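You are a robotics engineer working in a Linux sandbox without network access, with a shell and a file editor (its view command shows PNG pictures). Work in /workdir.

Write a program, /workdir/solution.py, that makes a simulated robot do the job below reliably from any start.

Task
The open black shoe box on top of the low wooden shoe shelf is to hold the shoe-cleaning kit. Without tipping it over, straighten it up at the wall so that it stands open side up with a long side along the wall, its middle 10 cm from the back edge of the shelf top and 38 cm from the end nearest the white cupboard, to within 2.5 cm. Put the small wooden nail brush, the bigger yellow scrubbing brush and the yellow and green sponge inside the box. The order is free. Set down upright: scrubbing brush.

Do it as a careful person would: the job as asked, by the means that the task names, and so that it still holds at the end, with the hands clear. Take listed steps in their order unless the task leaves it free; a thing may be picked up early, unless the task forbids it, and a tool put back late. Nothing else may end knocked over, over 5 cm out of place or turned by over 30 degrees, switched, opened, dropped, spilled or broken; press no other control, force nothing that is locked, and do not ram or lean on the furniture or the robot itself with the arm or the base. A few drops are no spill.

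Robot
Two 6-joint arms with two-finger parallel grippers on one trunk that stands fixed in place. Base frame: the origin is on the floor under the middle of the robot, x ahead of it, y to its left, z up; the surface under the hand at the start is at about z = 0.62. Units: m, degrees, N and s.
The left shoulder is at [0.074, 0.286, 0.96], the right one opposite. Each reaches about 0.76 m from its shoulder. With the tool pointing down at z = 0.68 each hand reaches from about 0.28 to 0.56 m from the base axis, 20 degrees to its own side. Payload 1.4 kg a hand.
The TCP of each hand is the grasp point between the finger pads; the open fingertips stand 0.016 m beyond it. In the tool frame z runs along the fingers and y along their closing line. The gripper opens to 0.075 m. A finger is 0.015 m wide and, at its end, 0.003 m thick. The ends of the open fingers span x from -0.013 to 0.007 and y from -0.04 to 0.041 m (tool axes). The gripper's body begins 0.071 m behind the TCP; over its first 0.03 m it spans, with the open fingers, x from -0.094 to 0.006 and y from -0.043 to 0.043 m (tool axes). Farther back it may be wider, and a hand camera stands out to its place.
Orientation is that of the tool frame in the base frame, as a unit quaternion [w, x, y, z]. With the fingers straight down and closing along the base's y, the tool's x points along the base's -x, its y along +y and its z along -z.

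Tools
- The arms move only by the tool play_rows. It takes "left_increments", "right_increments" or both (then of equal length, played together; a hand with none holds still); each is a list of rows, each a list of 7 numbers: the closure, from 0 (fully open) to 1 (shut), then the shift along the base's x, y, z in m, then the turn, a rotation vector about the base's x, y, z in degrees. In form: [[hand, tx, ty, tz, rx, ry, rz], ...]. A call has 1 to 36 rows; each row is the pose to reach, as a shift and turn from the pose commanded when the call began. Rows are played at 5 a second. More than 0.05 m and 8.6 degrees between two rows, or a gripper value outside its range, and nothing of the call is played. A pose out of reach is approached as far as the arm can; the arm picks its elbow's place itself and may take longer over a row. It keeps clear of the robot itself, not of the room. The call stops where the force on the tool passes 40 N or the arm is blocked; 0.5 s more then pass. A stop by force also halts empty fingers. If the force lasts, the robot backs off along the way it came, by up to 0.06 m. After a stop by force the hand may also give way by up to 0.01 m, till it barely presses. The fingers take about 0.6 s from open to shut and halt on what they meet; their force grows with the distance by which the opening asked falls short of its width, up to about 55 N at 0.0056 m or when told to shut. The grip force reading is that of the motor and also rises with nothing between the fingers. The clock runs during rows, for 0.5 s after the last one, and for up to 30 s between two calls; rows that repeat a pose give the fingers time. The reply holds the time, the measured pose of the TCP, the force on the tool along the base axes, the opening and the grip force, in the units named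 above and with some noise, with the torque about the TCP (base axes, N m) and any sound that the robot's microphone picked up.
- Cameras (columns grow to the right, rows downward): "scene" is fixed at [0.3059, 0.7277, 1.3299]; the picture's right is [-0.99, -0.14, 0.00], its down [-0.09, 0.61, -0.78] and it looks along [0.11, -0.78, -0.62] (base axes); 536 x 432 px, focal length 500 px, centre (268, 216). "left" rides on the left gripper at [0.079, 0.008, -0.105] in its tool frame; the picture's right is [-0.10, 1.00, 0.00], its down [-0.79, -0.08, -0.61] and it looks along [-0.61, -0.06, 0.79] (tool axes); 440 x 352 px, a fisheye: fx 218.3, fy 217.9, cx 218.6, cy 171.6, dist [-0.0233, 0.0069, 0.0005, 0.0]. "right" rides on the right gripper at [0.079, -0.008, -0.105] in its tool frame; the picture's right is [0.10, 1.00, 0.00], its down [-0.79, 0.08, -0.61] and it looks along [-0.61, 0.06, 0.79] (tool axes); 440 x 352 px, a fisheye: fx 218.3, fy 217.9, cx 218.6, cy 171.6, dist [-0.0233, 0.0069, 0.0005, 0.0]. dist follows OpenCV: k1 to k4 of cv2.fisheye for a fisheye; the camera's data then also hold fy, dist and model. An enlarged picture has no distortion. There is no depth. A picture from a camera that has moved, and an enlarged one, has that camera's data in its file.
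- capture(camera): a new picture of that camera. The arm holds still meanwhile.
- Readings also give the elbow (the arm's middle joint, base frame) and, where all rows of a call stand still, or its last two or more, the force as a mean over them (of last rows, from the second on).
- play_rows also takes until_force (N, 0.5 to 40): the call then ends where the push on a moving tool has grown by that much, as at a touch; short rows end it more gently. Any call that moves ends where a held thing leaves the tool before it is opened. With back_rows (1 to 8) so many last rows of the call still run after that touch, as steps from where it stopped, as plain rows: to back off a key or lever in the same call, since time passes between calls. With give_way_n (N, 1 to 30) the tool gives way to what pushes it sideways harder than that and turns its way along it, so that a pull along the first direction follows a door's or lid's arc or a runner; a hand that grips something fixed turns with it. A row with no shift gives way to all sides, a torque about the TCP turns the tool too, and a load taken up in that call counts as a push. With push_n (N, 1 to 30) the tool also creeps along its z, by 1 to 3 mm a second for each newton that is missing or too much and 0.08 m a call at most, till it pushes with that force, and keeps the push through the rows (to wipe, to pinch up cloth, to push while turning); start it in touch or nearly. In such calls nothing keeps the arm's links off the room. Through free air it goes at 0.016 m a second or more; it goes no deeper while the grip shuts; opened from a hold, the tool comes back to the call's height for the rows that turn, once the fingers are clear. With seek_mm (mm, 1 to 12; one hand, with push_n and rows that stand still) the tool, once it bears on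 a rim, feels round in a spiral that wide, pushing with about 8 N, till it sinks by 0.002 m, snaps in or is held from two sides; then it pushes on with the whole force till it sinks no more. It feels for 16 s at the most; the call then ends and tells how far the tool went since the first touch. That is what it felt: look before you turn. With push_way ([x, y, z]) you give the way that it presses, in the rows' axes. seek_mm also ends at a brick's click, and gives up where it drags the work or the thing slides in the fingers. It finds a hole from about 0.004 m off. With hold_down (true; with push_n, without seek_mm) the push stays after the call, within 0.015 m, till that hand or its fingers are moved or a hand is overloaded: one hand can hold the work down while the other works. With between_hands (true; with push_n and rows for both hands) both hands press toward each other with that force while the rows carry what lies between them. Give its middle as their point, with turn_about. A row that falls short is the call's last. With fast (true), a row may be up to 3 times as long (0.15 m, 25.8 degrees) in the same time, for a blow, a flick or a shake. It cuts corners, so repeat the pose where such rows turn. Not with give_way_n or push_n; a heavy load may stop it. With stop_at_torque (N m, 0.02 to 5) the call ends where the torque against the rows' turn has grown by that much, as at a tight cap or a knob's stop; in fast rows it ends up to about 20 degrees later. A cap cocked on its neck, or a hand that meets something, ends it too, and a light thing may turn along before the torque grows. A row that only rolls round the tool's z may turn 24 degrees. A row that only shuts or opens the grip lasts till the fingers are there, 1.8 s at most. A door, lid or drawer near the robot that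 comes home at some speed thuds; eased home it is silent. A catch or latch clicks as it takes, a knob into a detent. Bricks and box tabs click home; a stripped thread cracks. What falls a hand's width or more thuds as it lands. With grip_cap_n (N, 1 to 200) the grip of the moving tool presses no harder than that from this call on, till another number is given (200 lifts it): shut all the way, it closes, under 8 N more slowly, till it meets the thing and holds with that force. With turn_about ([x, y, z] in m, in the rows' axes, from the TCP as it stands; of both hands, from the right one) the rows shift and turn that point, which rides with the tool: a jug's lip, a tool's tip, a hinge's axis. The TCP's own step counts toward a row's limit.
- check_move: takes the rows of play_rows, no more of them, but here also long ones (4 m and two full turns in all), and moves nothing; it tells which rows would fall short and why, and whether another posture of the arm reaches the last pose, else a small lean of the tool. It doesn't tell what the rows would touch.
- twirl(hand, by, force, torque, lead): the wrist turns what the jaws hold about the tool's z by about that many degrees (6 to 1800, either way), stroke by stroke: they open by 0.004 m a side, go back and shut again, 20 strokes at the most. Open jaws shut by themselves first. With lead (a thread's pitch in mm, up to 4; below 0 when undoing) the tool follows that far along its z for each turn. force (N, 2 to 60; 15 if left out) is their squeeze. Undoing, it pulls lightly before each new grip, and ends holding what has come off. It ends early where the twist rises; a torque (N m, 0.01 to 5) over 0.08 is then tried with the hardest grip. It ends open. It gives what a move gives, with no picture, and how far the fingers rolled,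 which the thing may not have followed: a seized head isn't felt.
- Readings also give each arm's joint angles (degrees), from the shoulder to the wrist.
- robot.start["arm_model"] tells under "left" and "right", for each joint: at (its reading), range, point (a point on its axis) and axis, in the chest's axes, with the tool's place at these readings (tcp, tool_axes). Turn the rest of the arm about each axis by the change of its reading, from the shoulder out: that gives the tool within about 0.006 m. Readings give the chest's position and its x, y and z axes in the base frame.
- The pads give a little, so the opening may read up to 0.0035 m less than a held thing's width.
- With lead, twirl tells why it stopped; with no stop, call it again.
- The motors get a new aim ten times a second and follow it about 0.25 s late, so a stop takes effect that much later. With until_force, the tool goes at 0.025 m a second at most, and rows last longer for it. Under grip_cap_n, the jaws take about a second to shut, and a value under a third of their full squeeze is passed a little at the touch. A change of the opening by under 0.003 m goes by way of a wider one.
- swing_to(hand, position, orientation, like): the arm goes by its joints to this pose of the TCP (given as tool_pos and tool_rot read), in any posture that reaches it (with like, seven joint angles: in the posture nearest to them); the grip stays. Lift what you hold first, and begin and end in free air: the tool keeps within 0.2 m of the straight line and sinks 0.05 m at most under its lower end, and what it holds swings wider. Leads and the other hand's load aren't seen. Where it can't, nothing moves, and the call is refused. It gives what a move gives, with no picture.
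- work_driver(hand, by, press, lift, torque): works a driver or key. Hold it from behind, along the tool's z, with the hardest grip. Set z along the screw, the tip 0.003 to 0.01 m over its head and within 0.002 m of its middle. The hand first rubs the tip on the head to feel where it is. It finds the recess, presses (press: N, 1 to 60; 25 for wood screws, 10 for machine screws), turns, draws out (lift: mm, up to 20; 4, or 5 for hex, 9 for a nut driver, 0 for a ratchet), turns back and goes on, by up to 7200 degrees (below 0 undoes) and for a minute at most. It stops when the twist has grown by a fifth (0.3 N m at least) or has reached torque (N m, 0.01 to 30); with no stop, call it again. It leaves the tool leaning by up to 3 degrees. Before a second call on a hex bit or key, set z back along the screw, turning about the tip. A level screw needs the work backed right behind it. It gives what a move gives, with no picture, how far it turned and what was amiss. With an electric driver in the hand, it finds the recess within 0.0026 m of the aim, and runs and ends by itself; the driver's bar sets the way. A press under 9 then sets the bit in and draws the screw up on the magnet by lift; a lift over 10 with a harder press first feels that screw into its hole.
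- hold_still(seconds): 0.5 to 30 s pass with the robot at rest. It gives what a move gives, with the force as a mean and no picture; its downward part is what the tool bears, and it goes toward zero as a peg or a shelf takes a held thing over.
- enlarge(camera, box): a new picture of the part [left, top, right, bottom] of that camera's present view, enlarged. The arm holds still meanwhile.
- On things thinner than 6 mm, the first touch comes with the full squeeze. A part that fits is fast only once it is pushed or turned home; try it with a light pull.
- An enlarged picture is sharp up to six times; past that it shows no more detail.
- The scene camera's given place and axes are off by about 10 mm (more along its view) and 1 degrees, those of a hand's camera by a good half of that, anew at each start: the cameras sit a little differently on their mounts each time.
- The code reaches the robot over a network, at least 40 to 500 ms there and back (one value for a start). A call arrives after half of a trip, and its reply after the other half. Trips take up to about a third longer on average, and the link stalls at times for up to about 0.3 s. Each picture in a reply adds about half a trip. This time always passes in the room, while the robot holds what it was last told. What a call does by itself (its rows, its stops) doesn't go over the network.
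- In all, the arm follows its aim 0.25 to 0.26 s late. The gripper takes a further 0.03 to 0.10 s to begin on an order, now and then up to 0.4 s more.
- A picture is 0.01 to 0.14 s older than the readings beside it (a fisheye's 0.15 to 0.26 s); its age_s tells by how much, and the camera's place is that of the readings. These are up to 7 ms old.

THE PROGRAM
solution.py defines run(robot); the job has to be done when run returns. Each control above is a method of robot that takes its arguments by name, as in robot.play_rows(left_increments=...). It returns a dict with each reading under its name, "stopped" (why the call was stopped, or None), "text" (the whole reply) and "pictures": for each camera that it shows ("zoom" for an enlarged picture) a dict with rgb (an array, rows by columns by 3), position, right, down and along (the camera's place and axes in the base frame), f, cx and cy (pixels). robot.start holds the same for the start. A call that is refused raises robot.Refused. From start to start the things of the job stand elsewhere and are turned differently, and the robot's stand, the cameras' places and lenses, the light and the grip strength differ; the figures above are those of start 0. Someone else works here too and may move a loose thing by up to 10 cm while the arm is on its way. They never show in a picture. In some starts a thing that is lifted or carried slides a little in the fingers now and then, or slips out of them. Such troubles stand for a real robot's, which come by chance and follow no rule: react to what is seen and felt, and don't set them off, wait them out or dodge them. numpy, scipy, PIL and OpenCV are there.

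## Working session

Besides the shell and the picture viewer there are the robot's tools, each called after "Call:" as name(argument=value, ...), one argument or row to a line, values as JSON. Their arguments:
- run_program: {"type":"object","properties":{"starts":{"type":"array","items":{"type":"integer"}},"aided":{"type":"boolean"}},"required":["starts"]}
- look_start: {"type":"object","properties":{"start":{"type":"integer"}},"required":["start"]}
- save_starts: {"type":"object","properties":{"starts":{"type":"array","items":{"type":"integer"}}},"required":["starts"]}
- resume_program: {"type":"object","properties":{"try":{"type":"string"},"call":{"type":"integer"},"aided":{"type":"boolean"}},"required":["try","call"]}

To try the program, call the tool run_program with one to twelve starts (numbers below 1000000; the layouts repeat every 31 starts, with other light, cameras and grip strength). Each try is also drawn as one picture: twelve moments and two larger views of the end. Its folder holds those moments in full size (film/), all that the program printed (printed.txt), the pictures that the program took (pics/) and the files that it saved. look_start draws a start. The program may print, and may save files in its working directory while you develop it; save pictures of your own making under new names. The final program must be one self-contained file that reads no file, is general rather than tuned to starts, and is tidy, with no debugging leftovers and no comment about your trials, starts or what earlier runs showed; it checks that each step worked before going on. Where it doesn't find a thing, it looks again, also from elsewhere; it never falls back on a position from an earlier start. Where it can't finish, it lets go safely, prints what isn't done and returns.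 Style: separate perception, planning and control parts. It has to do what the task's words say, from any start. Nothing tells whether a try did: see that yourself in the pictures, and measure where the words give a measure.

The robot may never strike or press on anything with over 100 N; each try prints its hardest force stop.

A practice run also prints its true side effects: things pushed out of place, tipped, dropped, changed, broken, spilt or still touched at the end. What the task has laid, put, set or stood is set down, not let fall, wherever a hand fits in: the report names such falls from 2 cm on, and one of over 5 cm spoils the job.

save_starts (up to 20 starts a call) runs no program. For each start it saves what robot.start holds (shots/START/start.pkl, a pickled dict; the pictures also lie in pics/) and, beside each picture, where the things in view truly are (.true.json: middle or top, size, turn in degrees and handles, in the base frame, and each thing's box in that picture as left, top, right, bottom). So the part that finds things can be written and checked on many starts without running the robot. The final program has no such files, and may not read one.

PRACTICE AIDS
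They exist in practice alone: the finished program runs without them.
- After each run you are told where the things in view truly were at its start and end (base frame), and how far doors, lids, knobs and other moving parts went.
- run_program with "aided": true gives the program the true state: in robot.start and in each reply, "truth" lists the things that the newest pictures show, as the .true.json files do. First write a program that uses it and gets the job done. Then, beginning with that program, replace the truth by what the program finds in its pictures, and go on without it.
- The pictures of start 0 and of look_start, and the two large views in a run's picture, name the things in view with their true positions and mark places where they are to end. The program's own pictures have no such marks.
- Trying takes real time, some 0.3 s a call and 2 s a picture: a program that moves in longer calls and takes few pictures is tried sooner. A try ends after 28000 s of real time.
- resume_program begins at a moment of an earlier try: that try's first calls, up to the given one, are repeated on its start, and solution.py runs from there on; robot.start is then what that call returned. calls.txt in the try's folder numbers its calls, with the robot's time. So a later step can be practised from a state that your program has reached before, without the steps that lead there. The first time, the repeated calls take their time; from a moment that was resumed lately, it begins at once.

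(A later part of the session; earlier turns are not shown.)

```bash
cd /workdir/dev; ls; wc -l p*.py; cat p0_head.py
```

```text
build.sh
collect.py
common.py
dbgdraw.py
feat.py
mont.py
ov.py
p0_head.py
p1_perception.py
p2_planning.py
p3_control.py
proto.py
rec.py
stats.py
summ.py
t_dims.py
t_dims2.py
t_err.py
t_load.py
t_perc.py
t_plan.py
t_replay.py
t_slide.py
t_sweep.py
tail.py
x_sweep.py
z1.py
  228 p0_head.py
  533 p1_perception.py
  409 p2_planning.py
  363 p3_control.py
  106 proto.py
 1639 total
"""Pack the shoe-cleaning kit into the shoe box and square the box up at the wall.

Perception  fits the edges of shelf and box in the hand cameras' pictures, which also tells
            where each hand truly is, and finds the things by their coloured outlines.
Planning    samples grips, places and box slides, and keeps those in reach with most room.
Control     plays the moves, corrects them by the readings and checks every step.

Lengths are in metres and angles in degrees; poses are 4 x 4 matrices in the base frame.
"""
from dataclasses import dataclass, field, replace

import cv2
import numpy as np
from scipy.linalg import block_diag
from scipy.ndimage import map_coordinates
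from scipy.spatial.transform import Rotation

# ======================================================================================
# Geometry and the model of the scene
# ======================================================================================

SIDES = {"left": 1, "right": -1}

SHELF_Z = 0.62
SHELF_SIZE = (0.318, 0.748)         # depth, length
SHELF_PLINTH = 0.06
BOX_SIZE = (0.188, 0.308)           # across and along the wall, when it stands straight
BOX_CARD = 0.004
RIM_Z = SHELF_Z + 0.116
GOAL_FROM_BACK, GOAL_FROM_END = 0.10, 0.38
FULL_OPENING = 0.075
FINGER = np.array([(x, y, z) for x, thickness, z in (       # a shut finger's corners in the tool frame
    (0.007, 0.003, 0.016), (-0.013, 0.003, 0.016), (0.007, 0.023, -0.06), (-0.094, 0.018, -0.066))
    for y in (0, thickness)])


def pose(position=(0, 0, 0), rotation=np.eye(3)):
    """One pose or a stack of them."""
    position, rotation = np.asarray(position, float), np.asarray(rotation, float)
    result = np.zeros(np.broadcast_shapes(position.shape[:-1], rotation.shape[:-2]) + (4, 4))
    result[..., :3, :3], result[..., :3, 3], result[..., 3, 3] = rotation, position, 1
    return result


def turn(axis, degrees):
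    """Rotation matrices about the axis 'x', 'y' or 'z'."""
    vectors = np.multiply.outer(np.radians(degrees), np.eye(3)["xyz".index(axis)])
    return Rotation.from_rotvec(vectors.reshape(-1, 3)).as_matrix().reshape(vectors.shape + (3,))


def standing(x, y, yaw, z=SHELF_Z):
    """Poses of something that stands level."""
    return pose(np.stack(np.broadcast_arrays(x, y, z), -1), turn("z", yaw))


def shifted(frame, shift, rotation_vector=(0, 0, 0)):
    """The frame moved along the base's axes and turned about its own origin."""
    rotation = Rotation.from_rotvec(rotation_vector, degrees=True).as_matrix()
    return pose(frame[..., :3, 3] + shift, rotation @ frame[..., :3, :3])


def difference(start, end):
    """Shift and rotation vector, six numbers, that take one pose to another."""
    rotation = Rotation.from_matrix(end[:3, :3] @ start[:3, :3].T)
    return np.r_[end[:3, 3] - start[:3, 3], rotation.as_rotvec(degrees=True)]


def transform(frame, points):
    return np.asarray(points) @ np.swapaxes(frame[..., :3, :3], -1, -2) + frame[..., None, :3, 3]


def yaw_of(frame):
    return np.degrees(np.arctan2(frame[..., 1, 0], frame[..., 0, 0]))


def wrapped(degrees, period=360):
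    return (degrees + period / 2) % period - period / 2


def unit(vectors):
    return vectors / np.maximum(np.linalg.norm(vectors, axis=-1, keepdims=True), 1e-12)


def grid(*axes):
    """Every combination of the values, as one flat array for each axis."""
    return [values.ravel() for values in np.meshgrid(*axes, indexing="ij")]


@dataclass
class Block:
    """A cuboid between two corners in its frame."""
    frame: np.ndarray
    low: tuple
    high: tuple

    @classmethod
    def centred(cls, frame, size, bottom, top):
        return cls(frame, (-size[0] / 2, -size[1] / 2, bottom), (size[0] / 2, size[1] / 2, top))

    def local(self, points):
        return (points - self.frame[:3, 3]) @ self.frame[:3, :3]

    def distance(self, points):
        """Distance of points from the block, below zero inside it."""
        local = self.local(points)
        beyond = np.maximum(self.low - local, local - self.high)
        return np.linalg.norm(np.maximum(beyond, 0), axis=-1) + np.minimum(beyond.max(-1), 0)

    def entry(self, eye, points):
        """Where the sight lines to points enter the block: 1 at the point, inf if they miss."""
        origin = self.local(eye)
        way = self.local(points) - origin + 1e-12
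        first, second = (self.low - origin) / way, (self.high - origin) / way
        near, far = np.minimum(first, second).max(-1), np.maximum(first, second).min(-1)
        return np.where((near < far) & (far > 0), near, np.inf)


def shelf_block(shelf):
    return Block.centred(shelf, SHELF_SIZE, SHELF_PLINTH - SHELF_Z, 0)


def box_block(box):
    return Block.centred(box, BOX_SIZE, 0, RIM_Z - SHELF_Z)


def ring(length, width, radius, z, middle=0.0):
    """Points round a level rectangle with rounded corners."""
    angle = np.radians(np.arange(7.5, 360, 15))
    way = np.c_[np.cos(angle), np.sin(angle)]
    flat = np.sign(way) * (np.array([length, width]) / 2 - radius) + radius * way
    return np.c_[flat + (middle, 0), np.full(len(angle), z)]


@dataclass(eq=False)
class Shape:
    """A thing in one way of resting; its x runs along its length, its z up from its foot."""
    name: str
    colour: str
    outline: list                   # points on each convex part that has this colour
    parts: list                     # corners of the cuboids that it fills
    grip: tuple = (0, 0, 0)         # where the TCP takes it
    width: float = 0.0              # between the fingers there
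    squeeze: float = 0.0            # N
    upright: bool = True

    @property
    def height(self):
        return max(high[2] for _, high in self.parts)

    def rolled(self, degrees, **changes):
        """The same thing turned over about its length, to be gripped just under its top."""
        spin = turn("x", degrees)
        corners = [np.stack(grid(*zip(low, high)), -1) @ spin.T for low, high in self.parts]
        low, high = np.vstack(corners).min(0), np.vstack(corners).max(0)
        foot = (0, (low[1] + high[1]) / 2, low[2])
        _, width, height = high - low
        shape = replace(self, **changes)
        return replace(shape, outline=[points @ spin.T - foot for points in shape.outline],
                       parts=[(part.min(0) - foot, part.max(0) - foot) for part in corners],
                       grip=(0, 0, height - 0.012), width=width, upright=False)


def solid(*rings):
    return np.vstack([ring(*numbers) for numbers in rings])


SPONGE = Shape(
    "sponge", "green",
    [solid((0.093, 0.063, 0.009, 0.026), (0.093, 0.063, 0.009, 0.031))],
    [((-0.047, -0.032, 0), (0.047, 0.032, 0.032))],
    grip=(0, 0, 0.022), width=0.064, squeeze=5)
FOAM = [solid((0.093, 0.063, 0.009, 0.001), (0.093, 0.063, 0.009, 0.024))]
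NAIL_BRUSH = Shape(
    "nail brush", "beech",
    [solid((0.095, 0.035, 0.012, 0.018), (0.095, 0.035, 0.012, 0.029), (0.087, 0.028, 0.009, 0.034))],
    [((-0.0475, -0.018, 0), (0.0475, 0.018, 0.034))],
    grip=(0, 0, 0.024), width=0.036, squeeze=40)
SCRUBBER = Shape(
    "scrubbing brush", "yellow",
    [solid(*[(length, width, radius, z, middle) for z in (0.024, 0.032)
             for length, width, radius, middle in (
                 (0.04, 0.048, 0.01, -0.06), (0.063, 0.063, 0.0315, 0.038), (0.029, 0.029, 0.0145, 0.066))]),
     solid(*[(length, width, 0.45 * width, z, -0.0095) for length, width, z in (
         (0.131, 0.0255, 0.032), (0.131, 0.0255, 0.055), (0.124, 0.0255, 0.069),
         (0.107, 0.0255, 0.078), (0.075, 0.015, 0.0835))])],
    [((-0.081, -0.026, 0), (0, 0.026, 0.034)), ((0, -0.031, 0), (0.058, 0.031, 0.034)),
     ((0.058, -0.012, 0), (0.081, 0.012, 0.034)), ((-0.072, -0.013, 0.034), (0.053, 0.013, 0.084))],
    grip=(-0.004, 0, 0.072), width=0.026, squeeze=50)
TIN = Shape(
    "polish tin", "green",
    [solid((0.075, 0.075, 0.0375, 0.015), (0.075, 0.075, 0.0375, 0.022))],
    [((-0.036, -0.02, 0), (0.036, 0.02, 0.023)), ((-0.02, -0.036, 0), (0.02, 0.036, 0.023))])

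SHAPES = ([SCRUBBER, SPONGE, TIN, NAIL_BRUSH] + [NAIL_BRUSH.rolled(degrees) for degrees in (90, 180)]
          + [SPONGE.rolled(degrees, colour="yellow", outline=FOAM) for degrees in (90, 180)])
KIT = [SPONGE.name, NAIL_BRUSH.name, SCRUBBER.name]


@dataclass
class Thing:
    shape: Shape
    frame: np.ndarray
    score: float = 1.0              # share of its outline that was seen

    @property
    def position(self):
        return self.frame[:3, 3]

    def blocks(self):
        return [Block(self.frame, low, high) for low, high in self.shape.parts]


@dataclass
class Scene:
    shelf: np.ndarray               # the middle of its top
    box: np.ndarray = None          # the middle of its foot
    things: dict = field(default_factory=dict)

    def goal(self):
        """The box's place: the wall lies ahead of the robot, the cupboard to its left."""
        return self.shelf @ pose((SHELF_SIZE[0] / 2 - GOAL_FROM_BACK,
                                  SHELF_SIZE[1] / 2 - GOAL_FROM_END, 0))

    def in_box(self, points):
        local = box_block(self.box).local(points)
        return (np.abs(local[..., :2]) < np.array(BOX_SIZE) / 2).all(-1)
```

```bash
cd /workdir/dev; cat p3_control.py
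```

```text
# ======================================================================================
# Control
# ======================================================================================

ROW_LENGTH, ROW_TURN, ROWS_PER_CALL = 0.035, 7.0, 23
HELD_UP = 0.008                     # a hand that stays this far over its aim rests on something
HAND_BOUNDS = np.stack(grid((-0.095, 0, 0.095), (-0.05, 0.05), (-0.26, -0.16, -0.07, 0.016)), -1)


class Setback(Exception):
    """A step did not work out, and the job has to go on from a fresh look."""


def paced(poses, pace):
    """One pose for each row along a chain of poses, starting and ending gently."""
    steps = np.array([difference(start, end) for start, end in zip(poses, poses[1:])])
    rows = np.maximum(np.linalg.norm(steps[:, :3], axis=1) / ROW_LENGTH,
                      np.linalg.norm(steps[:, 3:], axis=1) / ROW_TURN) / pace
    marks = np.r_[0, np.cumsum(rows + 1e-9)]
    rising = np.arange(1, np.ceil(marks[-1]) + 3)
    strides = np.minimum(np.minimum(rising, rising[::-1]), 3)
    progress = np.interp(np.cumsum(strides) / strides.sum() * marks[-1], marks, np.arange(len(marks)))
    legs = np.minimum(progress.astype(int), len(steps) - 1)
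    return [shifted(poses[leg], *np.split((at - leg) * steps[leg], 2)) for leg, at in zip(legs, progress)]


def near(first, second, length, degrees):
    change = difference(first, second)
    return np.linalg.norm(change[:3]) < length and np.linalg.norm(change[3:]) < degrees


class Arm(HandModel):
    """One arm. Its rows are reckoned from its readings, so each move makes up for the last one's lag."""

    def __init__(self, robot, side, readings):
        super().__init__(side, Reach(readings["arm_model"][side], np.array(readings["chest position"])))
        self.robot, self.readings = robot, readings
        self.opening = FULL_OPENING
        self.load = None            # the held thing, in the tool frame
        self.taken_at = None        # the tool's pose where it took that thing
        self.measured_at = self.reading

    @property
    def reading(self):
        w, x, y, z = self.readings[f"{self.side}_tool_rot"]
        return pose(self.readings[f"{self.side}_tool_pos"], Rotation.from_quat((x, y, z, w)).as_matrix())

    @property
    def tool(self):
        return shifted(self.reading, self.error[:3], self.error[3:])

    @property
    def width(self):
        return self.readings[f"{self.side}_grip_width"]

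    def play(self, steps, **options):
        """Play the steps with the present opening; returns why the call stopped early, if it did."""
        closure = 1 - self.opening / FULL_OPENING
        rows = [[float(value) for value in (closure, *step)] for step in steps]
        reply = self.robot.play_rows(**{f"{self.side}_increments": rows}, **options)
        self.readings.update(reply)
        return reply["stopped"]

    def follow(self, waypoints, pace=1.0, **options):
        poses = [self.reading] + [self.as_read(tool) for tool in waypoints]
        poses = poses[:1] + paced(poses, pace)
        for first in range(0, len(poses) - 1, ROWS_PER_CALL):
            steps = [difference(poses[first], tool) for tool in poses[first + 1:first + 1 + ROWS_PER_CALL]]
            stopped = self.play(steps + steps[-1:], **options)
            if stopped:
                return stopped
        return None

    def move(self, waypoints, pace=1.0, **options):
        """Follow the waypoints through what should be free air."""
        stopped = self.follow(waypoints, pace, **options)
        if stopped:
            raise Setback(stopped)

    def lower(self, target, heights):
        """Come down toward a pose step by step; False if something holds the hand up."""
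        for step, height in enumerate(heights):
            self.move([shifted(target, (0, 0, height))], pace=0.45)
            if step > 0 and self.tool[2, 3] > target[2, 3] + height + HELD_UP:
                return False
        return True

    def rise(self, z):
        return self.follow([raised(self.tool, z)], pace=0.7)

    def set_opening(self, opening, **options):
        self.opening = opening
        self.play(np.zeros((3, 6)), **options)

    def picture(self):
        return self.robot.capture(camera=self.side)["pictures"][self.side]

    def view(self):
        return View(self.camera, self.picture()["rgb"], self.reading, self.error, self.width)

    def doubt(self):
        """From 0 to 1, how far the posture is from the one in which the error was last measured."""
        change = difference(self.measured_at, self.reading)
        return min(1, np.linalg.norm(change[:3]) / 0.6 + np.linalg.norm(change[3:]) / 120)

    def adopt(self, view):
        self.error, self.measured_at = view.error, view.reading


class Job:
    """Looks, does the next thing that is not done, and looks again."""

    def __init__(self, robot):
        readings = dict(robot.start)
        self.arms = [Arm(robot, side, readings) for side in SIDES]
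        self.scene = None
        self.set_down = set()       # things that a hand has set down in the box
        self.fallen = set()         # things that may have tipped over
        self.fetches_left = 3

    # ------------------------------------------------------------ looking

    def begin(self):
        for arm in self.arms:
            arm.move([pose((0.38, 0.28 * SIDES[arm.side], 0.98), tool_rotation(0, 35))])
            arm.camera = HandCamera(arm.picture(), arm.reading)
            arm.move([pose((0.35, 0.24 * SIDES[arm.side] - 0.04, 0.96), tool_rotation(0))])
        views = [arm.view() for arm in self.arms]
        self.scene = locate_shelf(views)
        for arm, view in zip(self.arms, views):
            arm.adopt(view)

    def look(self, arms):
        """Take pictures and correct the hands by them; with both hands, also the box."""
        views = [arm.view() for arm in arms]
        for arm, view in zip(arms, views):
            for other in self.arms:
                if other.load:
                    view.hide(transform(other.tool @ other.load.frame, shape_spheres(other.load.shape)[:, :3]))
                if other is not arm:
                    view.hide(transform(other.tool, HAND_BOUNDS))
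            locate_hand(view, self.scene, arm.doubt())
        if len(arms) > 1:
            self.scene = with_box_at(self.scene, locate_box(views, self.scene))
        for arm, view in zip(arms, views):
            arm.adopt(view)
        return views

    def notice(self, views, names):
        """Note where the pictures show the named things; returns the names of those they show."""
        shapes = [shape for shape in SHAPES if shape.name in names and (shape.upright or shape.name in self.fallen)]
        found = [thing for view in views for thing in find_things(view, self.scene, shapes).values()]
        best = {thing.shape.name: thing for thing in sorted(found, key=lambda thing: thing.score)
                if thing.shape.name in names}
        self.scene.things.update(best)
        return set(best)

    def in_box(self, name):
        return name in self.scene.things and self.scene.in_box(self.scene.things[name].position)

    def survey(self):
        """From both hands' waiting places, find the box and all that is outside it."""
        for arm in self.arms:
            self.travel(arm, watch_pose(self.scene, arm.side))
        views = self.look(self.arms)
        outside = [name for name in KIT if not self.in_box(name)]
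        missing = set(outside) - self.notice(views, outside + [TIN.name])
        for name in missing:
            self.scene.things.pop(name, None)
        if missing:
            self.search(missing)

    def search(self, missing):
        """Look into the box and all round it for things that are missing."""
        self.fallen |= missing
        for arm in self.arms[::-1]:
            spots = np.array([(0, 0.07, 0), (0.15, 0.1, 0), (0, 0.22, 0), (-0.12, 0.1, 0)]) * (1, SIDES[arm.side], 1)
            for spot in transform(self.scene.box, spots):
                if missing:
                    self.travel(arm, lookout_pose(arm, self.scene, spot))
                    missing = missing - self.notice(self.look([arm]), missing)
            self.travel(arm, watch_pose(self.scene, arm.side))

    def still_at(self, arm, name, expected):
        """Look at a thing from near by: is it about where it is expected?"""
        shape = self.scene.things[name].shape
        if not self.notice(self.look([arm]), [name]):
            del self.scene.things[name]
            raise Setback(f"the {name} is out of view")
        thing = self.scene.things[name]
        if len(shape.outline) == 1 and abs(wrapped(yaw_of(thing.frame) - yaw_of(expected))) > 90:
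            thing.frame = thing.frame @ standing(0, 0, 180, 0)
        return abs(thing.shape.height - shape.height) < 0.005 and near(thing.frame, expected, 0.015, 10)

    # ------------------------------------------------------------ moving things

    def travel(self, arm, end):
        if not near(arm.tool, end, 0.015, 5):
            height = carry_height(arm.load.shape) if arm.load else TRAVEL_Z
            arm.move(plan_route(arm, self.scene, arm.tool, end, arm.width, height))

    def take(self, plan):
        """Home in on a thing and grip it; False if it turns out to lie elsewhere."""
        arm, name = plan.hand, plan.name
        shape, planned = self.scene.things[name].shape, self.scene.things[name].frame

        def grip():
            return self.scene.things[name].frame @ plan.take

        self.travel(arm, hover_pose(arm, self.scene, grip()))
        if not self.still_at(arm, name, planned):
            return False
        clear = shape.height + 0.026 - plan.take[2, 3]
        arm.opening = grip_opening(shape)
        for _ in range(3):
            arm.lower(grip(), (clear + 0.025, clear + 0.012, clear))
            if not self.still_at(arm, name, planned):
                return False
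            sideways = abs((np.linalg.inv(arm.tool) @ shifted(grip(), (0, 0, clear)))[1, 3])
            if sideways < (arm.opening - shape.width) / 4:
                break
        if not arm.lower(grip(), (0.65 * clear, 0.3 * clear, 0)):
            raise Setback(f"the fingers did not get round the {name}")
        arm.set_opening(0, grip_cap_n=shape.squeeze)
        if abs(arm.width - shape.width) > 0.45 * shape.width:
            raise Setback(f"the grip on the {name} failed")
        arm.load = replace(self.scene.things.pop(name), frame=np.linalg.inv(plan.take))
        arm.taken_at = arm.tool
        self.set_down.discard(name)
        self.look([arm])
        return True

    def release(self, arm, place):
        """Let go of a thing that stands at this place, and see that it stays there."""
        shape = arm.load.shape
        arm.set_opening(release_opening(shape))
        self.scene.things[shape.name], arm.load = Thing(shape, place), None
        arm.rise(arm.tool[2, 3] + 0.035)
        view, = self.look([arm])
        fit_thing(view, self.scene, shape, view.clear, (*place[:2, 3], yaw_of(place)))
        arm.rise(carry_height(shape))
        arm.set_opening(FULL_OPENING)

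    def put(self, plan, later):
        """Carry the held thing over the rim and set it down in the box."""
        arm, shape = plan.hand, plan.hand.load.shape
        height = carry_height(shape)
        arm.move([raised(arm.tool, height)], pace=0.7)
        place = plan.place
        for _ in range(4):
            box = self.scene.box
            self.travel(arm, approach_pose(arm, self.scene, raised(place @ plan.put, height)))
            self.look(self.arms)
            if not near(box, self.scene.box, 0.012, 4):
                place = plan_place(arm, self.scene, shape, plan.put, later)
                if place is None:
                    break
                continue
            place = self.scene.box @ np.linalg.inv(box) @ place
            target = place @ plan.put
            arm.move([raised(target, height)], pace=0.7)
            self.look([arm])
            if arm.lower(target, (0.125, 0.09, 0.045, 0.015)):
                arm.lower(target, (-0.001,))
                self.look([arm])
                self.release(arm, place)
                self.set_down.add(plan.name)
                return
            arm.move([raised(arm.tool, height)], pace=0.7)
        raise Setback(f"the {plan.name} could not be set down in the box")

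    def pack(self, name, later):
        for _ in range(4):
            places = floor_places(self.scene, self.scene.things[name].shape)
            plan = plan_transfer(self.arms, self.scene, name, places, later)
            if plan.hand is None:
                raise Setback(f"no hand can put the {name} into the box")
            for arm in self.arms:
                if arm is not plan.hand:
                    self.travel(arm, watch_pose(self.scene, arm.side))
            if self.take(plan):
                return self.put(plan, later)
            print(f"The {name} has moved.")
            self.let_go(plan.hand)

    def slide_box(self, target):
        """Grip a wall of the box and slide the box to the target."""
        plan = plan_slide(self.arms, self.scene, target)
        if not np.isfinite(plan.cost):
            raise Setback("no hand can slide the box")
        arm, planned = plan.hand, self.scene.box
        self.travel(arm, raised(planned @ plan.hold, TRAVEL_Z))
        self.look(self.arms)
        if not near(self.scene.box, planned, 0.015, 6):
            raise Setback("the box has moved")
        arm.opening = WALL_GRIP_OPENING
        if not arm.lower(self.scene.box @ plan.hold, (0.06, 0.042, 0.02, 0)):
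            raise Setback("the fingers did not get round the box's wall")
        arm.set_opening(0, grip_cap_n=40)
        if not 0.0008 < arm.width < 0.01:
            raise Setback("the grip on the box failed")
        path = box_path(self.scene, target) @ np.linalg.inv(self.scene.box) @ arm.tool
        arm.move(path[1:-1], pace=0.3)
        arm.move(path[-1:], pace=0.3)
        self.scene = with_box_at(self.scene, target)
        self.let_go(arm)

    def let_go(self, arm):
        """Leave a hand open and clear; what it still holds is set down where it came from."""
        if arm.load and arm.width < 0.3 * arm.load.shape.width:
            self.fallen.add(arm.load.shape.name)
            arm.load = None
        if arm.load:
            self.travel(arm, raised(arm.taken_at, carry_height(arm.load.shape)))
            arm.lower(arm.taken_at, (0.06, 0.02, 0))
            self.release(arm, arm.taken_at @ arm.load.frame)
        if arm.opening < WALL_GRIP_OPENING:
            arm.set_opening(min(FULL_OPENING, max(arm.width + 0.014, 0.03)))
        if arm.opening < FULL_OPENING:
            arm.rise(TRAVEL_Z)
            arm.set_opening(FULL_OPENING)

    # ------------------------------------------------------------ the whole job

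    def undone(self):
        box_placed = near(self.scene.box, self.scene.goal(), 0.01, 3)
        return [name for name in KIT if name not in self.set_down] + ([] if box_placed else ["box"])

    def do_next(self):
        names = [name for name in self.undone() if name in self.scene.things]
        if not names:
            if "box" not in self.undone():
                raise NotSeen(str(self.undone()))
            return self.slide_box(self.scene.goal())
        if self.fetches_left:
            target = plan_loading_pose(self.arms, self.scene, names)
            if target is not None:
                self.fetches_left -= 1
                return self.slide_box(target)
        self.pack(names[0], names[1:])

    def carry_out(self):
        self.begin()
        for _ in range(12):
            try:
                self.survey()
                if not self.undone():
                    for arm, y in zip(self.arms, (0.06, -0.06)):
                        self.travel(arm, lookout_pose(arm, self.scene, transform(self.scene.box, [(0, y, 0)])[0]))
                        self.notice(self.look([arm]), KIT)
                        self.travel(arm, watch_pose(self.scene, arm.side))
                    return
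                self.do_next()
            except (Setback, NotSeen) as trouble:
                print(f"{type(trouble).__name__}: {trouble}")
                for arm in self.arms:
                    self.let_go(arm)
                if isinstance(trouble, NotSeen) or 'no hand' in str(trouble):
                    return


def run(robot):
    Job(robot).carry_out()
```

```bash
cd /workdir/dev; cat p1_perception.py
```

```text
# ======================================================================================
# Perception
# ======================================================================================

class NotSeen(Exception):
    """The pictures do not show what was looked for."""


def sample(layer, pixels):
    return map_coordinates(np.asarray(layer, np.float32), [pixels[..., 1], pixels[..., 0]], order=1)


def ramp(values, zero, one):
    return np.clip((values - zero) / (one - zero), 0, 1)


def grown(mask, pixels):
    disc = cv2.getStructuringElement(cv2.MORPH_ELLIPSE, (2 * pixels + 1,) * 2)
    return cv2.dilate(mask.astype(np.uint8), disc) > 0


class HandCamera:
    """A hand's fisheye, calibrated on a picture of its open fingers before the bare wall."""

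    FINGERTIPS = np.array([[0.0065, -0.039, 0.0155], [0.0065, 0.039, 0.0155]])

    def __init__(self, picture, tool):
        self.focal = np.array([picture["f"], picture["fy"]])
        self.centre = np.array([picture["cx"], picture["cy"]])
        self.distortion = np.r_[np.asarray(picture["dist"])[::-1], 1]
        axes = np.column_stack([picture["right"], picture["down"], picture["along"]])
        given = pose(picture["position"], Rotation.from_matrix(axes).as_matrix())
        self.mount = np.linalg.inv(tool) @ given

        rgb = cv2.GaussianBlur(picture["rgb"].astype(np.float32), (0, 0), 0.7)
        column, row = self.project(self.mount, self.FINGERTIPS).mean(0).astype(int)
        self.white = np.median(rgb[row - 20:row + 60, column - 25:column + 25], axis=(0, 1))
        light = (rgb / self.white).mean(2)
        self._fit_mount(light)
        self.clear = self._clear_pixels(light)

    def project(self, frame, points):
        local = (points - frame[:3, 3]) @ frame[:3, :3]
        angle = np.arctan2(np.hypot(local[..., 0], local[..., 1]), local[..., 2])
        radius = angle * np.polyval(self.distortion, angle ** 2)
        return self.centre + self.focal * unit(local[..., :2]) * radius[..., None]

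    @staticmethod
    def _find_tip(light, expected, zoom=4):
        """The pixel where the dark finger near the expected pixel ends."""
        corner = expected.astype(int) - (35, 35)
        patch = light[corner[1]:corner[1] + 75, corner[0]:corner[0] + 70]
        patch = cv2.resize(patch, None, fx=zoom, fy=zoom, interpolation=cv2.INTER_CUBIC)
        wall = cv2.morphologyEx(patch, cv2.MORPH_CLOSE, np.ones((1, 60 * zoom + 1), np.uint8))
        count, labels, stats, _ = cv2.connectedComponentsWithStats(
            (patch < 0.68 * wall).astype(np.uint8))
        if count < 2:
            raise NotSeen("the fingertips")
        rows, columns = np.nonzero(labels == 1 + stats[1:, cv2.CC_STAT_AREA].argmax())
        if rows.min() == 0:
            raise NotSeen("the fingertips")
        tip = np.array([columns[rows < rows.min() + 2 * zoom].mean(), rows.min()])
        return corner + (tip + 0.5) / zoom - 0.5

    def _fit_mount(self, light):
        """Move the camera on its mount until the fingertips show where they are seen."""
        given = self.mount
        seen = [self._find_tip(light, pixel) for pixel in self.project(given, self.FINGERTIPS)]

        def misfit(change):
            mount = shifted(given, change[:3], change[3:])
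            return (self.project(mount, self.FINGERTIPS) - seen).ravel()

        change = np.zeros(6)
        for _ in range(4):
            change = improve(misfit, change, np.zeros(6), [0.005] * 3 + [0.5] * 3, noise=0.5)
        self.mount = shifted(given, change[:3], change[3:])

    def _clear_pixels(self, light):
        """Pixels that show the room, and neither the gripper nor the lens's dark rim."""
        rows, columns = np.indices(light.shape)
        top = self.project(self.mount, self.FINGERTIPS)[:, 1].min() - 3
        in_lens = np.hypot(columns - self.centre[0], rows - self.centre[1]) < self.focal[0]
        gripper = np.maximum.accumulate((light < 0.55) & (rows > top) & in_lens, axis=0)
        return in_lens & ~grown(gripper, 4)

    def covered_by(self, points):
        """Mask of the pixels within the hull of points that are given in the tool frame."""
        mask = np.zeros(self.clear.shape, np.uint8)
        ahead = points[(points - self.mount[:3, 3]) @ self.mount[:3, 2] > 0]
        if len(ahead):
            cv2.fillConvexPoly(mask, cv2.convexHull(self.project(self.mount, ahead).astype(np.int32)), 1)
        return mask > 0

    def clear_at(self, opening):
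        """The pixels that are sure to show the room when the fingers are this far apart."""
        if opening > FULL_OPENING - 0.002:
            return self.clear
        finger = FINGER + (0, opening / 2, 0)
        return self.clear & ~grown(self.covered_by(finger) | self.covered_by(finger * (1, -1, 1)), 5)


def improve(misfit, values, prior, spread, noise, outlier=np.inf):
    """One robust Gauss-Newton step on pixel misfits, with a Gaussian prior on the values."""
    spread = np.asarray(spread, float)
    now = misfit(values)
    nudges = 0.01 * np.diag(spread)
    slopes = np.column_stack([misfit(values + nudge) - now for nudge in nudges]) / 0.01
    step = np.zeros(len(values))
    for _ in range(8):
        weights = 1 / (1 + ((now + slopes @ step) / outlier) ** 2) / noise ** 2
        step = -np.linalg.solve((slopes.T * weights) @ slopes + np.eye(len(values)),
                                (slopes.T * weights) @ now + (values - prior) / spread)
    return values + step * spread


class View:
    """One picture as colour layers, with the error of the tool's reading when it was taken."""

    def __init__(self, camera, rgb, reading, error, opening=FULL_OPENING):
        self.camera, self.reading, self.error = camera, reading, np.array(error, float)
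        self.clear = self.past_fingers = camera.clear_at(opening)
        smooth = cv2.GaussianBlur(rgb.astype(np.float32), (0, 0), 0.8) / camera.white
        red, green, blue = np.moveaxis(smooth, 2, 0)
        orange = red - blue
        self.warmth = orange / (red + blue + 0.15)          # high on wood and bare cardboard
        self.even_warmth = orange / (cv2.dilate(red + blue, np.ones((7, 7))) + 0.15)
        self.unlined = (red + 0.05) / (cv2.morphologyEx(red, cv2.MORPH_CLOSE, np.ones((11, 11))) + 0.05)
        redness = (red - green) / (red + green + 0.15)
        greenness = ramp(green - red + 0.5 * (green - blue), -0.02, 0.14) * (redness < 0)
        yellowness = ramp(self.warmth - 2 * np.abs(redness), 0.04, 0.22)
        self.coloured = (greenness > 0.6) | (yellowness > 0.55)
        wooden = (self.warmth > 0.1) & ~grown(self.coloured, 1)
        self.layers = {
            "green": ramp(redness, 0.04, -0.18),
            "yellow": yellowness,
            "beech": 2.5 * np.log(np.where(wooden, np.maximum(orange, 0.04), 0.04)),
        }
        self.likely = {
            "green": redness < -0.1,
            "yellow": yellowness > 0.5,
            "beech": wooden & (self.warmth + redness > 0.26),
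        }

    def tool(self, error=None):
        error = self.error if error is None else error
        return shifted(self.reading, error[:3], error[3:])

    def frame(self, error=None):
        return self.tool(error) @ self.camera.mount

    def hide(self, points):
        """Ignore the part of the picture that something within these points may cover."""
        covered = self.camera.covered_by(transform(np.linalg.inv(self.tool()), points))
        self.clear = self.clear & ~grown(covered, 8)

    @property
    def eye(self):
        return self.frame()[:3, 3]

    def project(self, points, error=None):
        return self.camera.project(self.frame(error), points)


def find_steps(layer, usable, pixels, inward, reach):
    """Along each inward direction, the nearby place where the layer rises most, and that rise."""
    offsets = np.arange(-reach - 2, reach + 2.1, 0.5)
    line = pixels[:, None] + offsets[:, None] * inward[:, None]
    values, free = sample(layer, line), sample(usable, line) > 0.99
    rise = (values[:, 6:-2] - values[:, 2:-6]) * (free[:, 8:] & free[:, :-8])
    offsets, rows = offsets[4:-4], np.arange(len(pixels))
    best = 1 + (rise * np.exp(-0.5 * (offsets / reach) ** 2))[:, 1:-1].argmax(1)
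    before, peak, after = (rise[rows, best + k] for k in (-1, 0, 1))
    fine = 0.25 * (before - after) / np.minimum(before - 2 * peak + after, -1e-6)
    return pixels + (offsets[best] + np.clip(fine, -1, 1))[:, None] * inward, peak


# ---------------------------------------------------------------- the shelf and the box

def block_edges(block, eye, hollow, count):
    """Points on a block's twelve edges, each point's way to the warm side, and which edges show.

    The shelf shows as one warm silhouette; the hollow box as black outer walls round a
    warm inside. The block's frame may be a stack of poses.
    """
    (x0, y0, z0), (x1, y1, z1) = block.low, block.high
    corners = np.array([[x1, y0], [x1, y1], [x0, y1], [x0, y0]])
    top, foot = (np.c_[corners, np.full(4, z)] for z in (z1, z0))
    starts = np.vstack([top, foot, top])
    ends = np.vstack([np.roll(top, -1, 0), np.roll(foot, -1, 0), foot])
    share = (np.arange(count)[:, None] + 0.5) / count
    points = starts[:, None] + share * (ends - starts)[:, None]

    local = transform(np.linalg.inv(block.frame), [eye])
    x, y = local[..., 0], local[..., 1]
    facing = np.concatenate([x - x1, y - y1, x0 - x, y0 - y], -1)
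    beside = np.roll(facing, 1, -1)
    at_outline = (facing > 0) != (beside > 0)
    if hollow:
        shown = [np.abs(facing) > 0.02, facing > 0.02,
                 at_outline & (np.maximum(facing, beside) > 0.05)]
    else:
        shown = [facing <= 0, facing > 0, at_outline]
    across = unit(np.cross(starts - local, ends - local))
    middles = np.c_[np.zeros((12, 2)), np.repeat([z1, z0, z1], 4)]
    inward = np.sign((across * (middles - local)).sum(-1, keepdims=True))
    warm = across * inward * (np.repeat([1, -1, -1], 4)[:, None] if hollow else 1)
    warm = np.repeat(warm @ np.swapaxes(block.frame[..., :3, :3], -1, -2), count, -2)
    return (transform(block.frame, points.reshape(-1, 3)), warm,
            np.repeat(np.concatenate(shown, -1), count, -1))


def edge_contrast(view, block, hollow):
    """For each of the block's poses, how well its edges part warm from cold in the picture."""
    points, warm, shown = block_edges(block, view.eye, hollow, 8)
    aside = 0.02 * np.linalg.norm(points - view.eye, axis=-1, keepdims=True) * warm
    layer = np.where(view.clear & ~view.coloured, ramp(view.warmth, 0.05, 0.14), np.nan)
    steps = sample(layer, view.project(points + aside)) - sample(layer, view.project(points - aside))
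    size = np.subtract(block.high, block.low)
    lengths = np.repeat([size[1], size[0]] * 4 + [size[2] / 3] * 4, 8)
    return (np.nan_to_num(steps) * shown * lengths).sum(-1)


def search_block(views, make_block, hollow, frames):
    """Of many poses of the shelf or the box, the one that suits the pictures best."""
    scores = [sum(edge_contrast(view, make_block(part), hollow) for view in views)
              for part in np.array_split(frames, 1 + len(frames) // 1000)]
    return frames[np.concatenate(scores).argmax()]


@dataclass
class EdgeMatches:
    """Points on a block's edges that a picture should show, and where it shows them."""
    edge: np.ndarray
    points: np.ndarray              # in the block's frame
    inward: np.ndarray
    pixels: np.ndarray
    found: np.ndarray

    def misfit(self, view, frame, error=None):
        expected = view.project(transform(frame, self.points), error)
        return ((expected - self.pixels) * self.inward).sum(1)


def match_edges(view, scene, hollow, reach, count=40):
    """Look for the box's (hollow) or the shelf's edges within reach pixels of their place.

    Where the box's rim has wood behind it, it shows only from near by, as a thin dark line.
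    """
    eye, shelf = view.eye, shelf_block(scene.shelf)
    block = box_block(scene.box) if hollow else shelf
    points, warm, shown = block_edges(block, eye, hollow, count)
    edge = np.repeat(np.arange(12), count)
    thin = np.zeros(len(edge), bool)
    if hollow:
        open_behind = ((shelf.entry(eye, points - 0.008 * warm) == np.inf)
                       | (block.entry(eye, points - 0.002 * warm) < np.inf))
        wood_beside = shelf.entry(eye, points + 0.008 * warm) < np.inf
        shown &= np.where(edge < 4, open_behind, wood_beside)
        thin = (edge < 4) & ~shown & (np.linalg.norm(points - eye, axis=1) < 0.3) & (reach <= 10)
        shown |= thin
    elif scene.box is not None:
        for side in (-0.006, 0.006):
            shown &= box_block(scene.box).entry(eye, points + side * warm) > 1

    usable = view.clear & ~grown(view.coloured, 3)
    pixels = view.project(points)
    travelled = np.r_[0, np.cumsum(np.linalg.norm(np.diff(pixels, axis=0), axis=1))]
    shown &= np.diff(travelled // 4, prepend=-1) > 0
    shown &= sample(~grown(~usable, 3), pixels) > 0.99
    points, pixels, edge, thin = points[shown], pixels[shown], edge[shown], thin[shown]
    inward = unit(view.project(points + 0.001 * warm[shown]) - pixels)
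    steps, rise = find_steps(view.even_warmth if reach < 7 else view.warmth, usable, pixels, inward, reach)
    inside, outside = (sample(view.warmth, steps + side * inward) for side in (3, -3))
    found = (rise > 0.015) & (inside > 0.08) & (outside < 0.13) & (inside - outside > 0.05)
    lines, depth = find_steps(view.unlined, usable, pixels, inward, reach)
    return EdgeMatches(edge, block.local(points), inward, np.where(thin[:, None], lines - inward, steps),
                       np.where(thin, depth > 0.07, found))


def align(views, scene, reaches, hand_spread, shelf_spread, box_spread):
    """Fit the views' errors and the poses of shelf and box to the edges in the pictures.

    Each spread, a length and an angle, says how far those may be from where they are believed.
    """
    believed = [scene.shelf] if scene.box is None else [scene.shelf, scene.box]
    prior = np.concatenate([np.zeros(6)] + [view.error for view in views])
    spread = np.concatenate([np.repeat(shelf_spread, (2, 1)), np.repeat(box_spread, (2, 1))]
                            + [np.repeat(hand_spread, 3) * (1, 1, 0.4, 1, 1, 1)] * len(views))

    def unpack(values):
        frames = [shifted(frame, (x, y, 0), (0, 0, yaw))
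                  for frame, (x, y, yaw) in zip(believed, values[:6].reshape(2, 3))]
        return frames, values[6:].reshape(-1, 6)

    def misfit(values):
        frames, errors = unpack(values)
        return np.concatenate([match.misfit(view, frame, error)[match.found]
                               for view, error, pair in zip(views, errors, matches)
                               for frame, match in zip(frames, pair)])

    values = prior
    for reach in reaches:
        matches = [[match_edges(view, scene, hollow, reach) for hollow in range(len(believed))]
                   for view in views]
        values = improve(misfit, values, prior, spread, noise=reach / 2, outlier=reach / 4)
        frames, errors = unpack(values)
        scene.shelf, scene.box = (frames + [None])[:2]
        for view, error in zip(views, errors):
            view.error = error


def agreeing(view, scene, hollow):
    """For each edge of the box or the shelf, which of its expected points the picture bears out."""
    match = match_edges(view, scene, hollow, 3)
    good = match.found & (np.abs(match.misfit(view, scene.box if hollow else scene.shelf)) < 2)
    return [good[match.edge == edge] for edge in range(12)]


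def shares(edges):
    """The share of agreeing points overall, and that on the worst edge."""
    every = np.concatenate(edges)
    return (every.sum() / max(len(every), 20),
            min((good.mean() for good in edges if len(good) >= 6), default=0))


def edge_agreement(views, scene, hollow):
    return shares([good for view in views for good in agreeing(view, scene, hollow)])


FIXED = (1e-5, 1e-3)
WIDE_SEARCH, NARROW_SEARCH = (24, 16, 10, 6, 4, 3), (8, 5, 3, 3)


def locate_shelf(views):
    """A first scene, from pictures whose poses may be several degrees off."""
    x, y, yaw = grid(np.arange(0.3, 0.68, 0.012), np.arange(-0.3, 0.3, 0.012), (-6, -3, 0, 3, 6))
    found = []
    for view in views:
        alone = Scene(search_block([view], shelf_block, False, standing(x, y, yaw)))
        align([view], alone, WIDE_SEARCH, (0.004, 3), (0.05, 3), FIXED)
        found.append(alone.shelf)
    eyes = np.array([shelf_block(shelf).local(view.eye) for view, shelf in zip(views, found)])
    middle = np.mean([view.eye for view in views] - eyes, axis=0)
    scene = Scene(standing(middle[0], middle[1], 0))
    for view, shelf in zip(views, found):
        view.error = difference(view.reading, scene.shelf @ np.linalg.inv(shelf) @ view.tool())
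    search_box(views, scene)
    for view in views:
        view.error[:3] = 0
    align(views, scene, WIDE_SEARCH, (0.004, 3), (0.05, 0.5), (0.05, 5))
    if min(edge_agreement([view], scene, False)[0] for view in views) < 0.5:
        raise NotSeen("the shelf")
    return scene


def search_box(views, scene):
    """Search the whole shelf top for the box."""
    x, y, yaw = grid(np.arange(-0.15, 0.085, 0.013), np.arange(-0.26, 0.26, 0.013),
                     np.arange(-90, 90, 7.5))
    scene.box = search_block(views, box_block, True, scene.shelf @ standing(x, y, yaw, 0))
    align(views, scene, (12,) + NARROW_SEARCH, FIXED, FIXED, (0.03, 6))


def locate_hand(view, scene, doubt):
    """Correct a view's error by the edges of shelf and box.

    The doubt, from 0 to 1, says how much the error may have changed; with much of it, a poor
    fit is tried again from other first guesses.
    """
    believed, fits = view.error, []
    reaches = WIDE_SEARCH if doubt > 0.4 else NARROW_SEARCH
    for x, y in ((0, 0), (3, 0), (-3, 0), (0, 3), (0, -3)):
        view.error = believed + (0, 0, 0, x, y, 0)
        align([view], replace(scene), reaches, (0.002 + 0.007 * doubt, 0.6 + 1.4 * doubt), FIXED, (0.001, 0.3))
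        edges = agreeing(view, scene, False) + agreeing(view, scene, True)
        fits.append((sum(np.sqrt(good.sum()) for good in edges) - abs(x + y) / 3, view.error))
        if doubt <= 0.4 or shares(edges)[1] > 0.4:
            break
    view.error = max(fits, key=lambda fit: fit[0])[1]


def locate_box(views, scene):
    """The box's pose: near the believed one, unless another suits the pictures better."""
    seen = replace(scene)
    align(views, seen, NARROW_SEARCH, (0.002, 1.0), FIXED, (0.01, 3))
    overall, worst = edge_agreement(views, seen, True)
    if overall < 0.8 or worst < 0.3:
        elsewhere = replace(scene)
        search_box(views, elsewhere)
        here, there = (sum(edge_contrast(view, box_block(option.box), True) for view in views)
                       for option in (seen, elsewhere))
        seen = elsewhere if there > 1.05 * here else seen
    if edge_agreement(views, seen, True)[0] < 0.55:
        raise NotSeen("the box")
    return seen.box


# ---------------------------------------------------------------- the things

def hull_samples(flat, count):
    """Even samples round the hull of 2D points: weights of those points, and inward normals."""
    order = cv2.convexHull(flat.astype(np.float32), returnPoints=False).ravel()
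    following = np.roll(order, -1)
    sides = flat[following] - flat[order]
    lengths = np.linalg.norm(sides, axis=1)
    along = (np.arange(count) + 0.5) / count * lengths.sum()
    side = np.searchsorted(np.cumsum(lengths), along)
    rest = (np.cumsum(lengths)[side] - along) / lengths[side]
    weights = np.zeros((count, len(flat)))
    weights[np.arange(count), order[side]] = rest
    weights[np.arange(count), following[side]] = 1 - rest
    normals = unit(sides[side] @ [[0, 1], [-1, 0]])
    inward = np.sign(((flat.mean(0) - weights @ flat) * normals).sum(1, keepdims=True))
    return weights, normals * inward


def silhouette(parts, count):
    """As hull_samples, round several overlapping hulls; the weights cover all their points."""
    weights, inward = zip(*(hull_samples(flat, count) for flat in parts))
    owner = np.repeat(np.arange(len(parts)), count)
    weights, inward = block_diag(*weights), np.vstack(inward)
    rim = weights @ np.vstack(parts)
    outer = np.ones(len(rim), bool)
    for part in range(len(parts)):
        own = owner == part
        outer &= own | (((rim[:, None] - rim[own]) * inward[own]).sum(2) < 0).any(1)
    return weights[outer], inward[outer]


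def rough_places(view, scene, shape, visible, count=3, cell=0.003, pad=36):
    """The likeliest places of a shape, by the contrast round its outline in a view from above."""
    xs = scene.shelf[0, 3] + np.arange(-0.19 - pad * cell, 0.19 + pad * cell, cell)
    ys = scene.shelf[1, 3] + np.arange(-0.40 - pad * cell, 0.40 + pad * cell, cell)
    level = SHELF_Z + shape.outline[0][:, 2].mean()
    pixels = view.project(np.stack(grid(xs, ys, level), -1).reshape(len(xs), len(ys), 3))
    seen = sample(visible, pixels) > 0.99
    layer, likely = (np.where(seen, sample(image[shape.colour], pixels), np.float32("nan"))
                     for image in (view.layers, view.likely))

    def at(image, offset):
        i, j = pad + np.round(offset / cell).astype(int)
        return image[i:i + len(xs) - 2 * pad, j:j + len(ys) - 2 * pad]

    weights, inward = silhouette([part[:, :2] / cell for part in shape.outline], 28)
    rim = weights @ np.vstack(shape.outline)[:, :2]
    yaws = np.arange(0, 180, 10)
    scores = []
    for spin in turn("z", yaws)[:, :2, :2]:
        score = 0
        for point, way in zip(rim @ spin.T, inward @ spin.T):
            step = at(layer, point + 0.005 * way) - at(layer, point - 0.006 * way)
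            vote = np.clip(step, -0.6, 0.6) + 0.4 * at(likely, point + 0.009 * way)
            score += np.where(np.isnan(vote), np.float32(0.3), vote)
        scores.append(score / len(rim))
    best, best_yaw = np.max(scores, 0), yaws[np.argmax(scores, 0)]
    places = []
    while len(places) < count and best.max() > 0.42:
        i, j = np.unravel_index(best.argmax(), best.shape)
        places.append((xs[i + pad], ys[j + pad], best_yaw[i, j]))
        cv2.circle(best, (int(j), int(i)), int(0.02 / cell), 0, -1)
    return places


def fit_outline(view, shape, visible, frame_of, spread):
    """Fit a shape's outline to the picture; its pose is a function of values that start at zero."""
    camera = view.frame()

    def outline(values):
        frame = frame_of(*values)
        return [view.camera.project(camera, transform(frame, part)) for part in shape.outline]

    def misfit(values):
        return ((weights @ np.vstack(outline(values)) - pixels) * inward).sum(1)[found]

    values = np.zeros(len(spread))
    for reach in (12, 9, 6, 4, 3, 3):
        weights, inward = silhouette(outline(values), 50)
        rim = weights @ np.vstack(outline(values))
        pixels, rise = find_steps(view.layers[shape.colour], visible, rim, inward, reach)
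        found = rise > 0.12
        values = improve(misfit, values, values, spread, noise=2, outlier=reach / 3)
    shown = np.all([sample(visible, rim + side * inward) > 0.99 for side in (-2, 2)], 0)
    likely = sample(view.likely[shape.colour], rim + 3 * inward)[shown]
    agreed = np.sum(np.abs(misfit(values))[shown[found]] < 2)
    score = agreed / (0.7 * shown.sum() + 0.3 * len(rim)) * ramp(shown.mean(), 0.2, 0.5)
    return Thing(shape, frame_of(*values), score * ramp(likely.sum() / (1 + len(likely)), 0.2, 0.7))


def fit_thing(view, scene, shape, visible, place):
    """Fit a thing that rests near a place (x, y, yaw)."""
    floor = SHELF_Z + BOX_CARD * scene.in_box(np.r_[place[:2], SHELF_Z])
    return fit_outline(view, shape, visible, lambda *change: standing(*np.add(place, change), floor),
                       (0.01, 0.01, 10))


def fit_load(view, load):
    """Fit a thing that may have slid and swung between the fingers; its pose is in the tool frame."""
    tool = view.tool()
    fit = fit_outline(view, load.shape, view.past_fingers,
                      lambda x, y, z, swing: tool @ pose((x, y, z), turn("y", swing)) @ load.frame,
                      (0.005, 0.002, 0.003, 3))
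    return replace(fit, frame=np.linalg.inv(tool) @ fit.frame)


def find_things(view, scene, shapes, least_score=0.62):
    """Things of these shapes, and others of their colours, as far as the picture shows them."""
    visible = view.clear & ~box_wall_mask(view, scene)
    colours = {shape.colour for shape in shapes}
    fits = [fit_thing(view, scene, shape, visible, (x, y, yaw + flip))
            for shape in SHAPES if shape in shapes or (shape.upright and shape.colour in colours)
            for x, y, yaw in rough_places(view, scene, shape, visible)
            for flip in ((0,) if shape.upright and len(shape.outline) == 1 else (0, 180))]
    things = {}
    for thing in sorted(fits, key=lambda fit: -fit.score):
        apart = all(block.distance(thing.position) > 0.008
                    for other in things.values() for block in other.blocks())
        if thing.score >= least_score and apart:
            things.setdefault(thing.shape.name, thing)
    return things


def box_wall_mask(view, scene):
    """Pixels that show the outside of the box."""
    block = box_block(scene.box)
    points, _, shown = block_edges(block, view.eye, True, 20)
    pixels = np.clip(view.project(points), -1000, 1000).reshape(12, 20, 2).round().astype(np.int32)
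    mask = np.zeros(view.clear.shape, np.uint8)
    for wall in np.flatnonzero(shown.reshape(12, 20)[4:8, 0]):
        cv2.fillPoly(mask, [np.vstack([pixels[wall], pixels[4 + wall, ::-1]])], 1)
    return grown(mask, 1)
```

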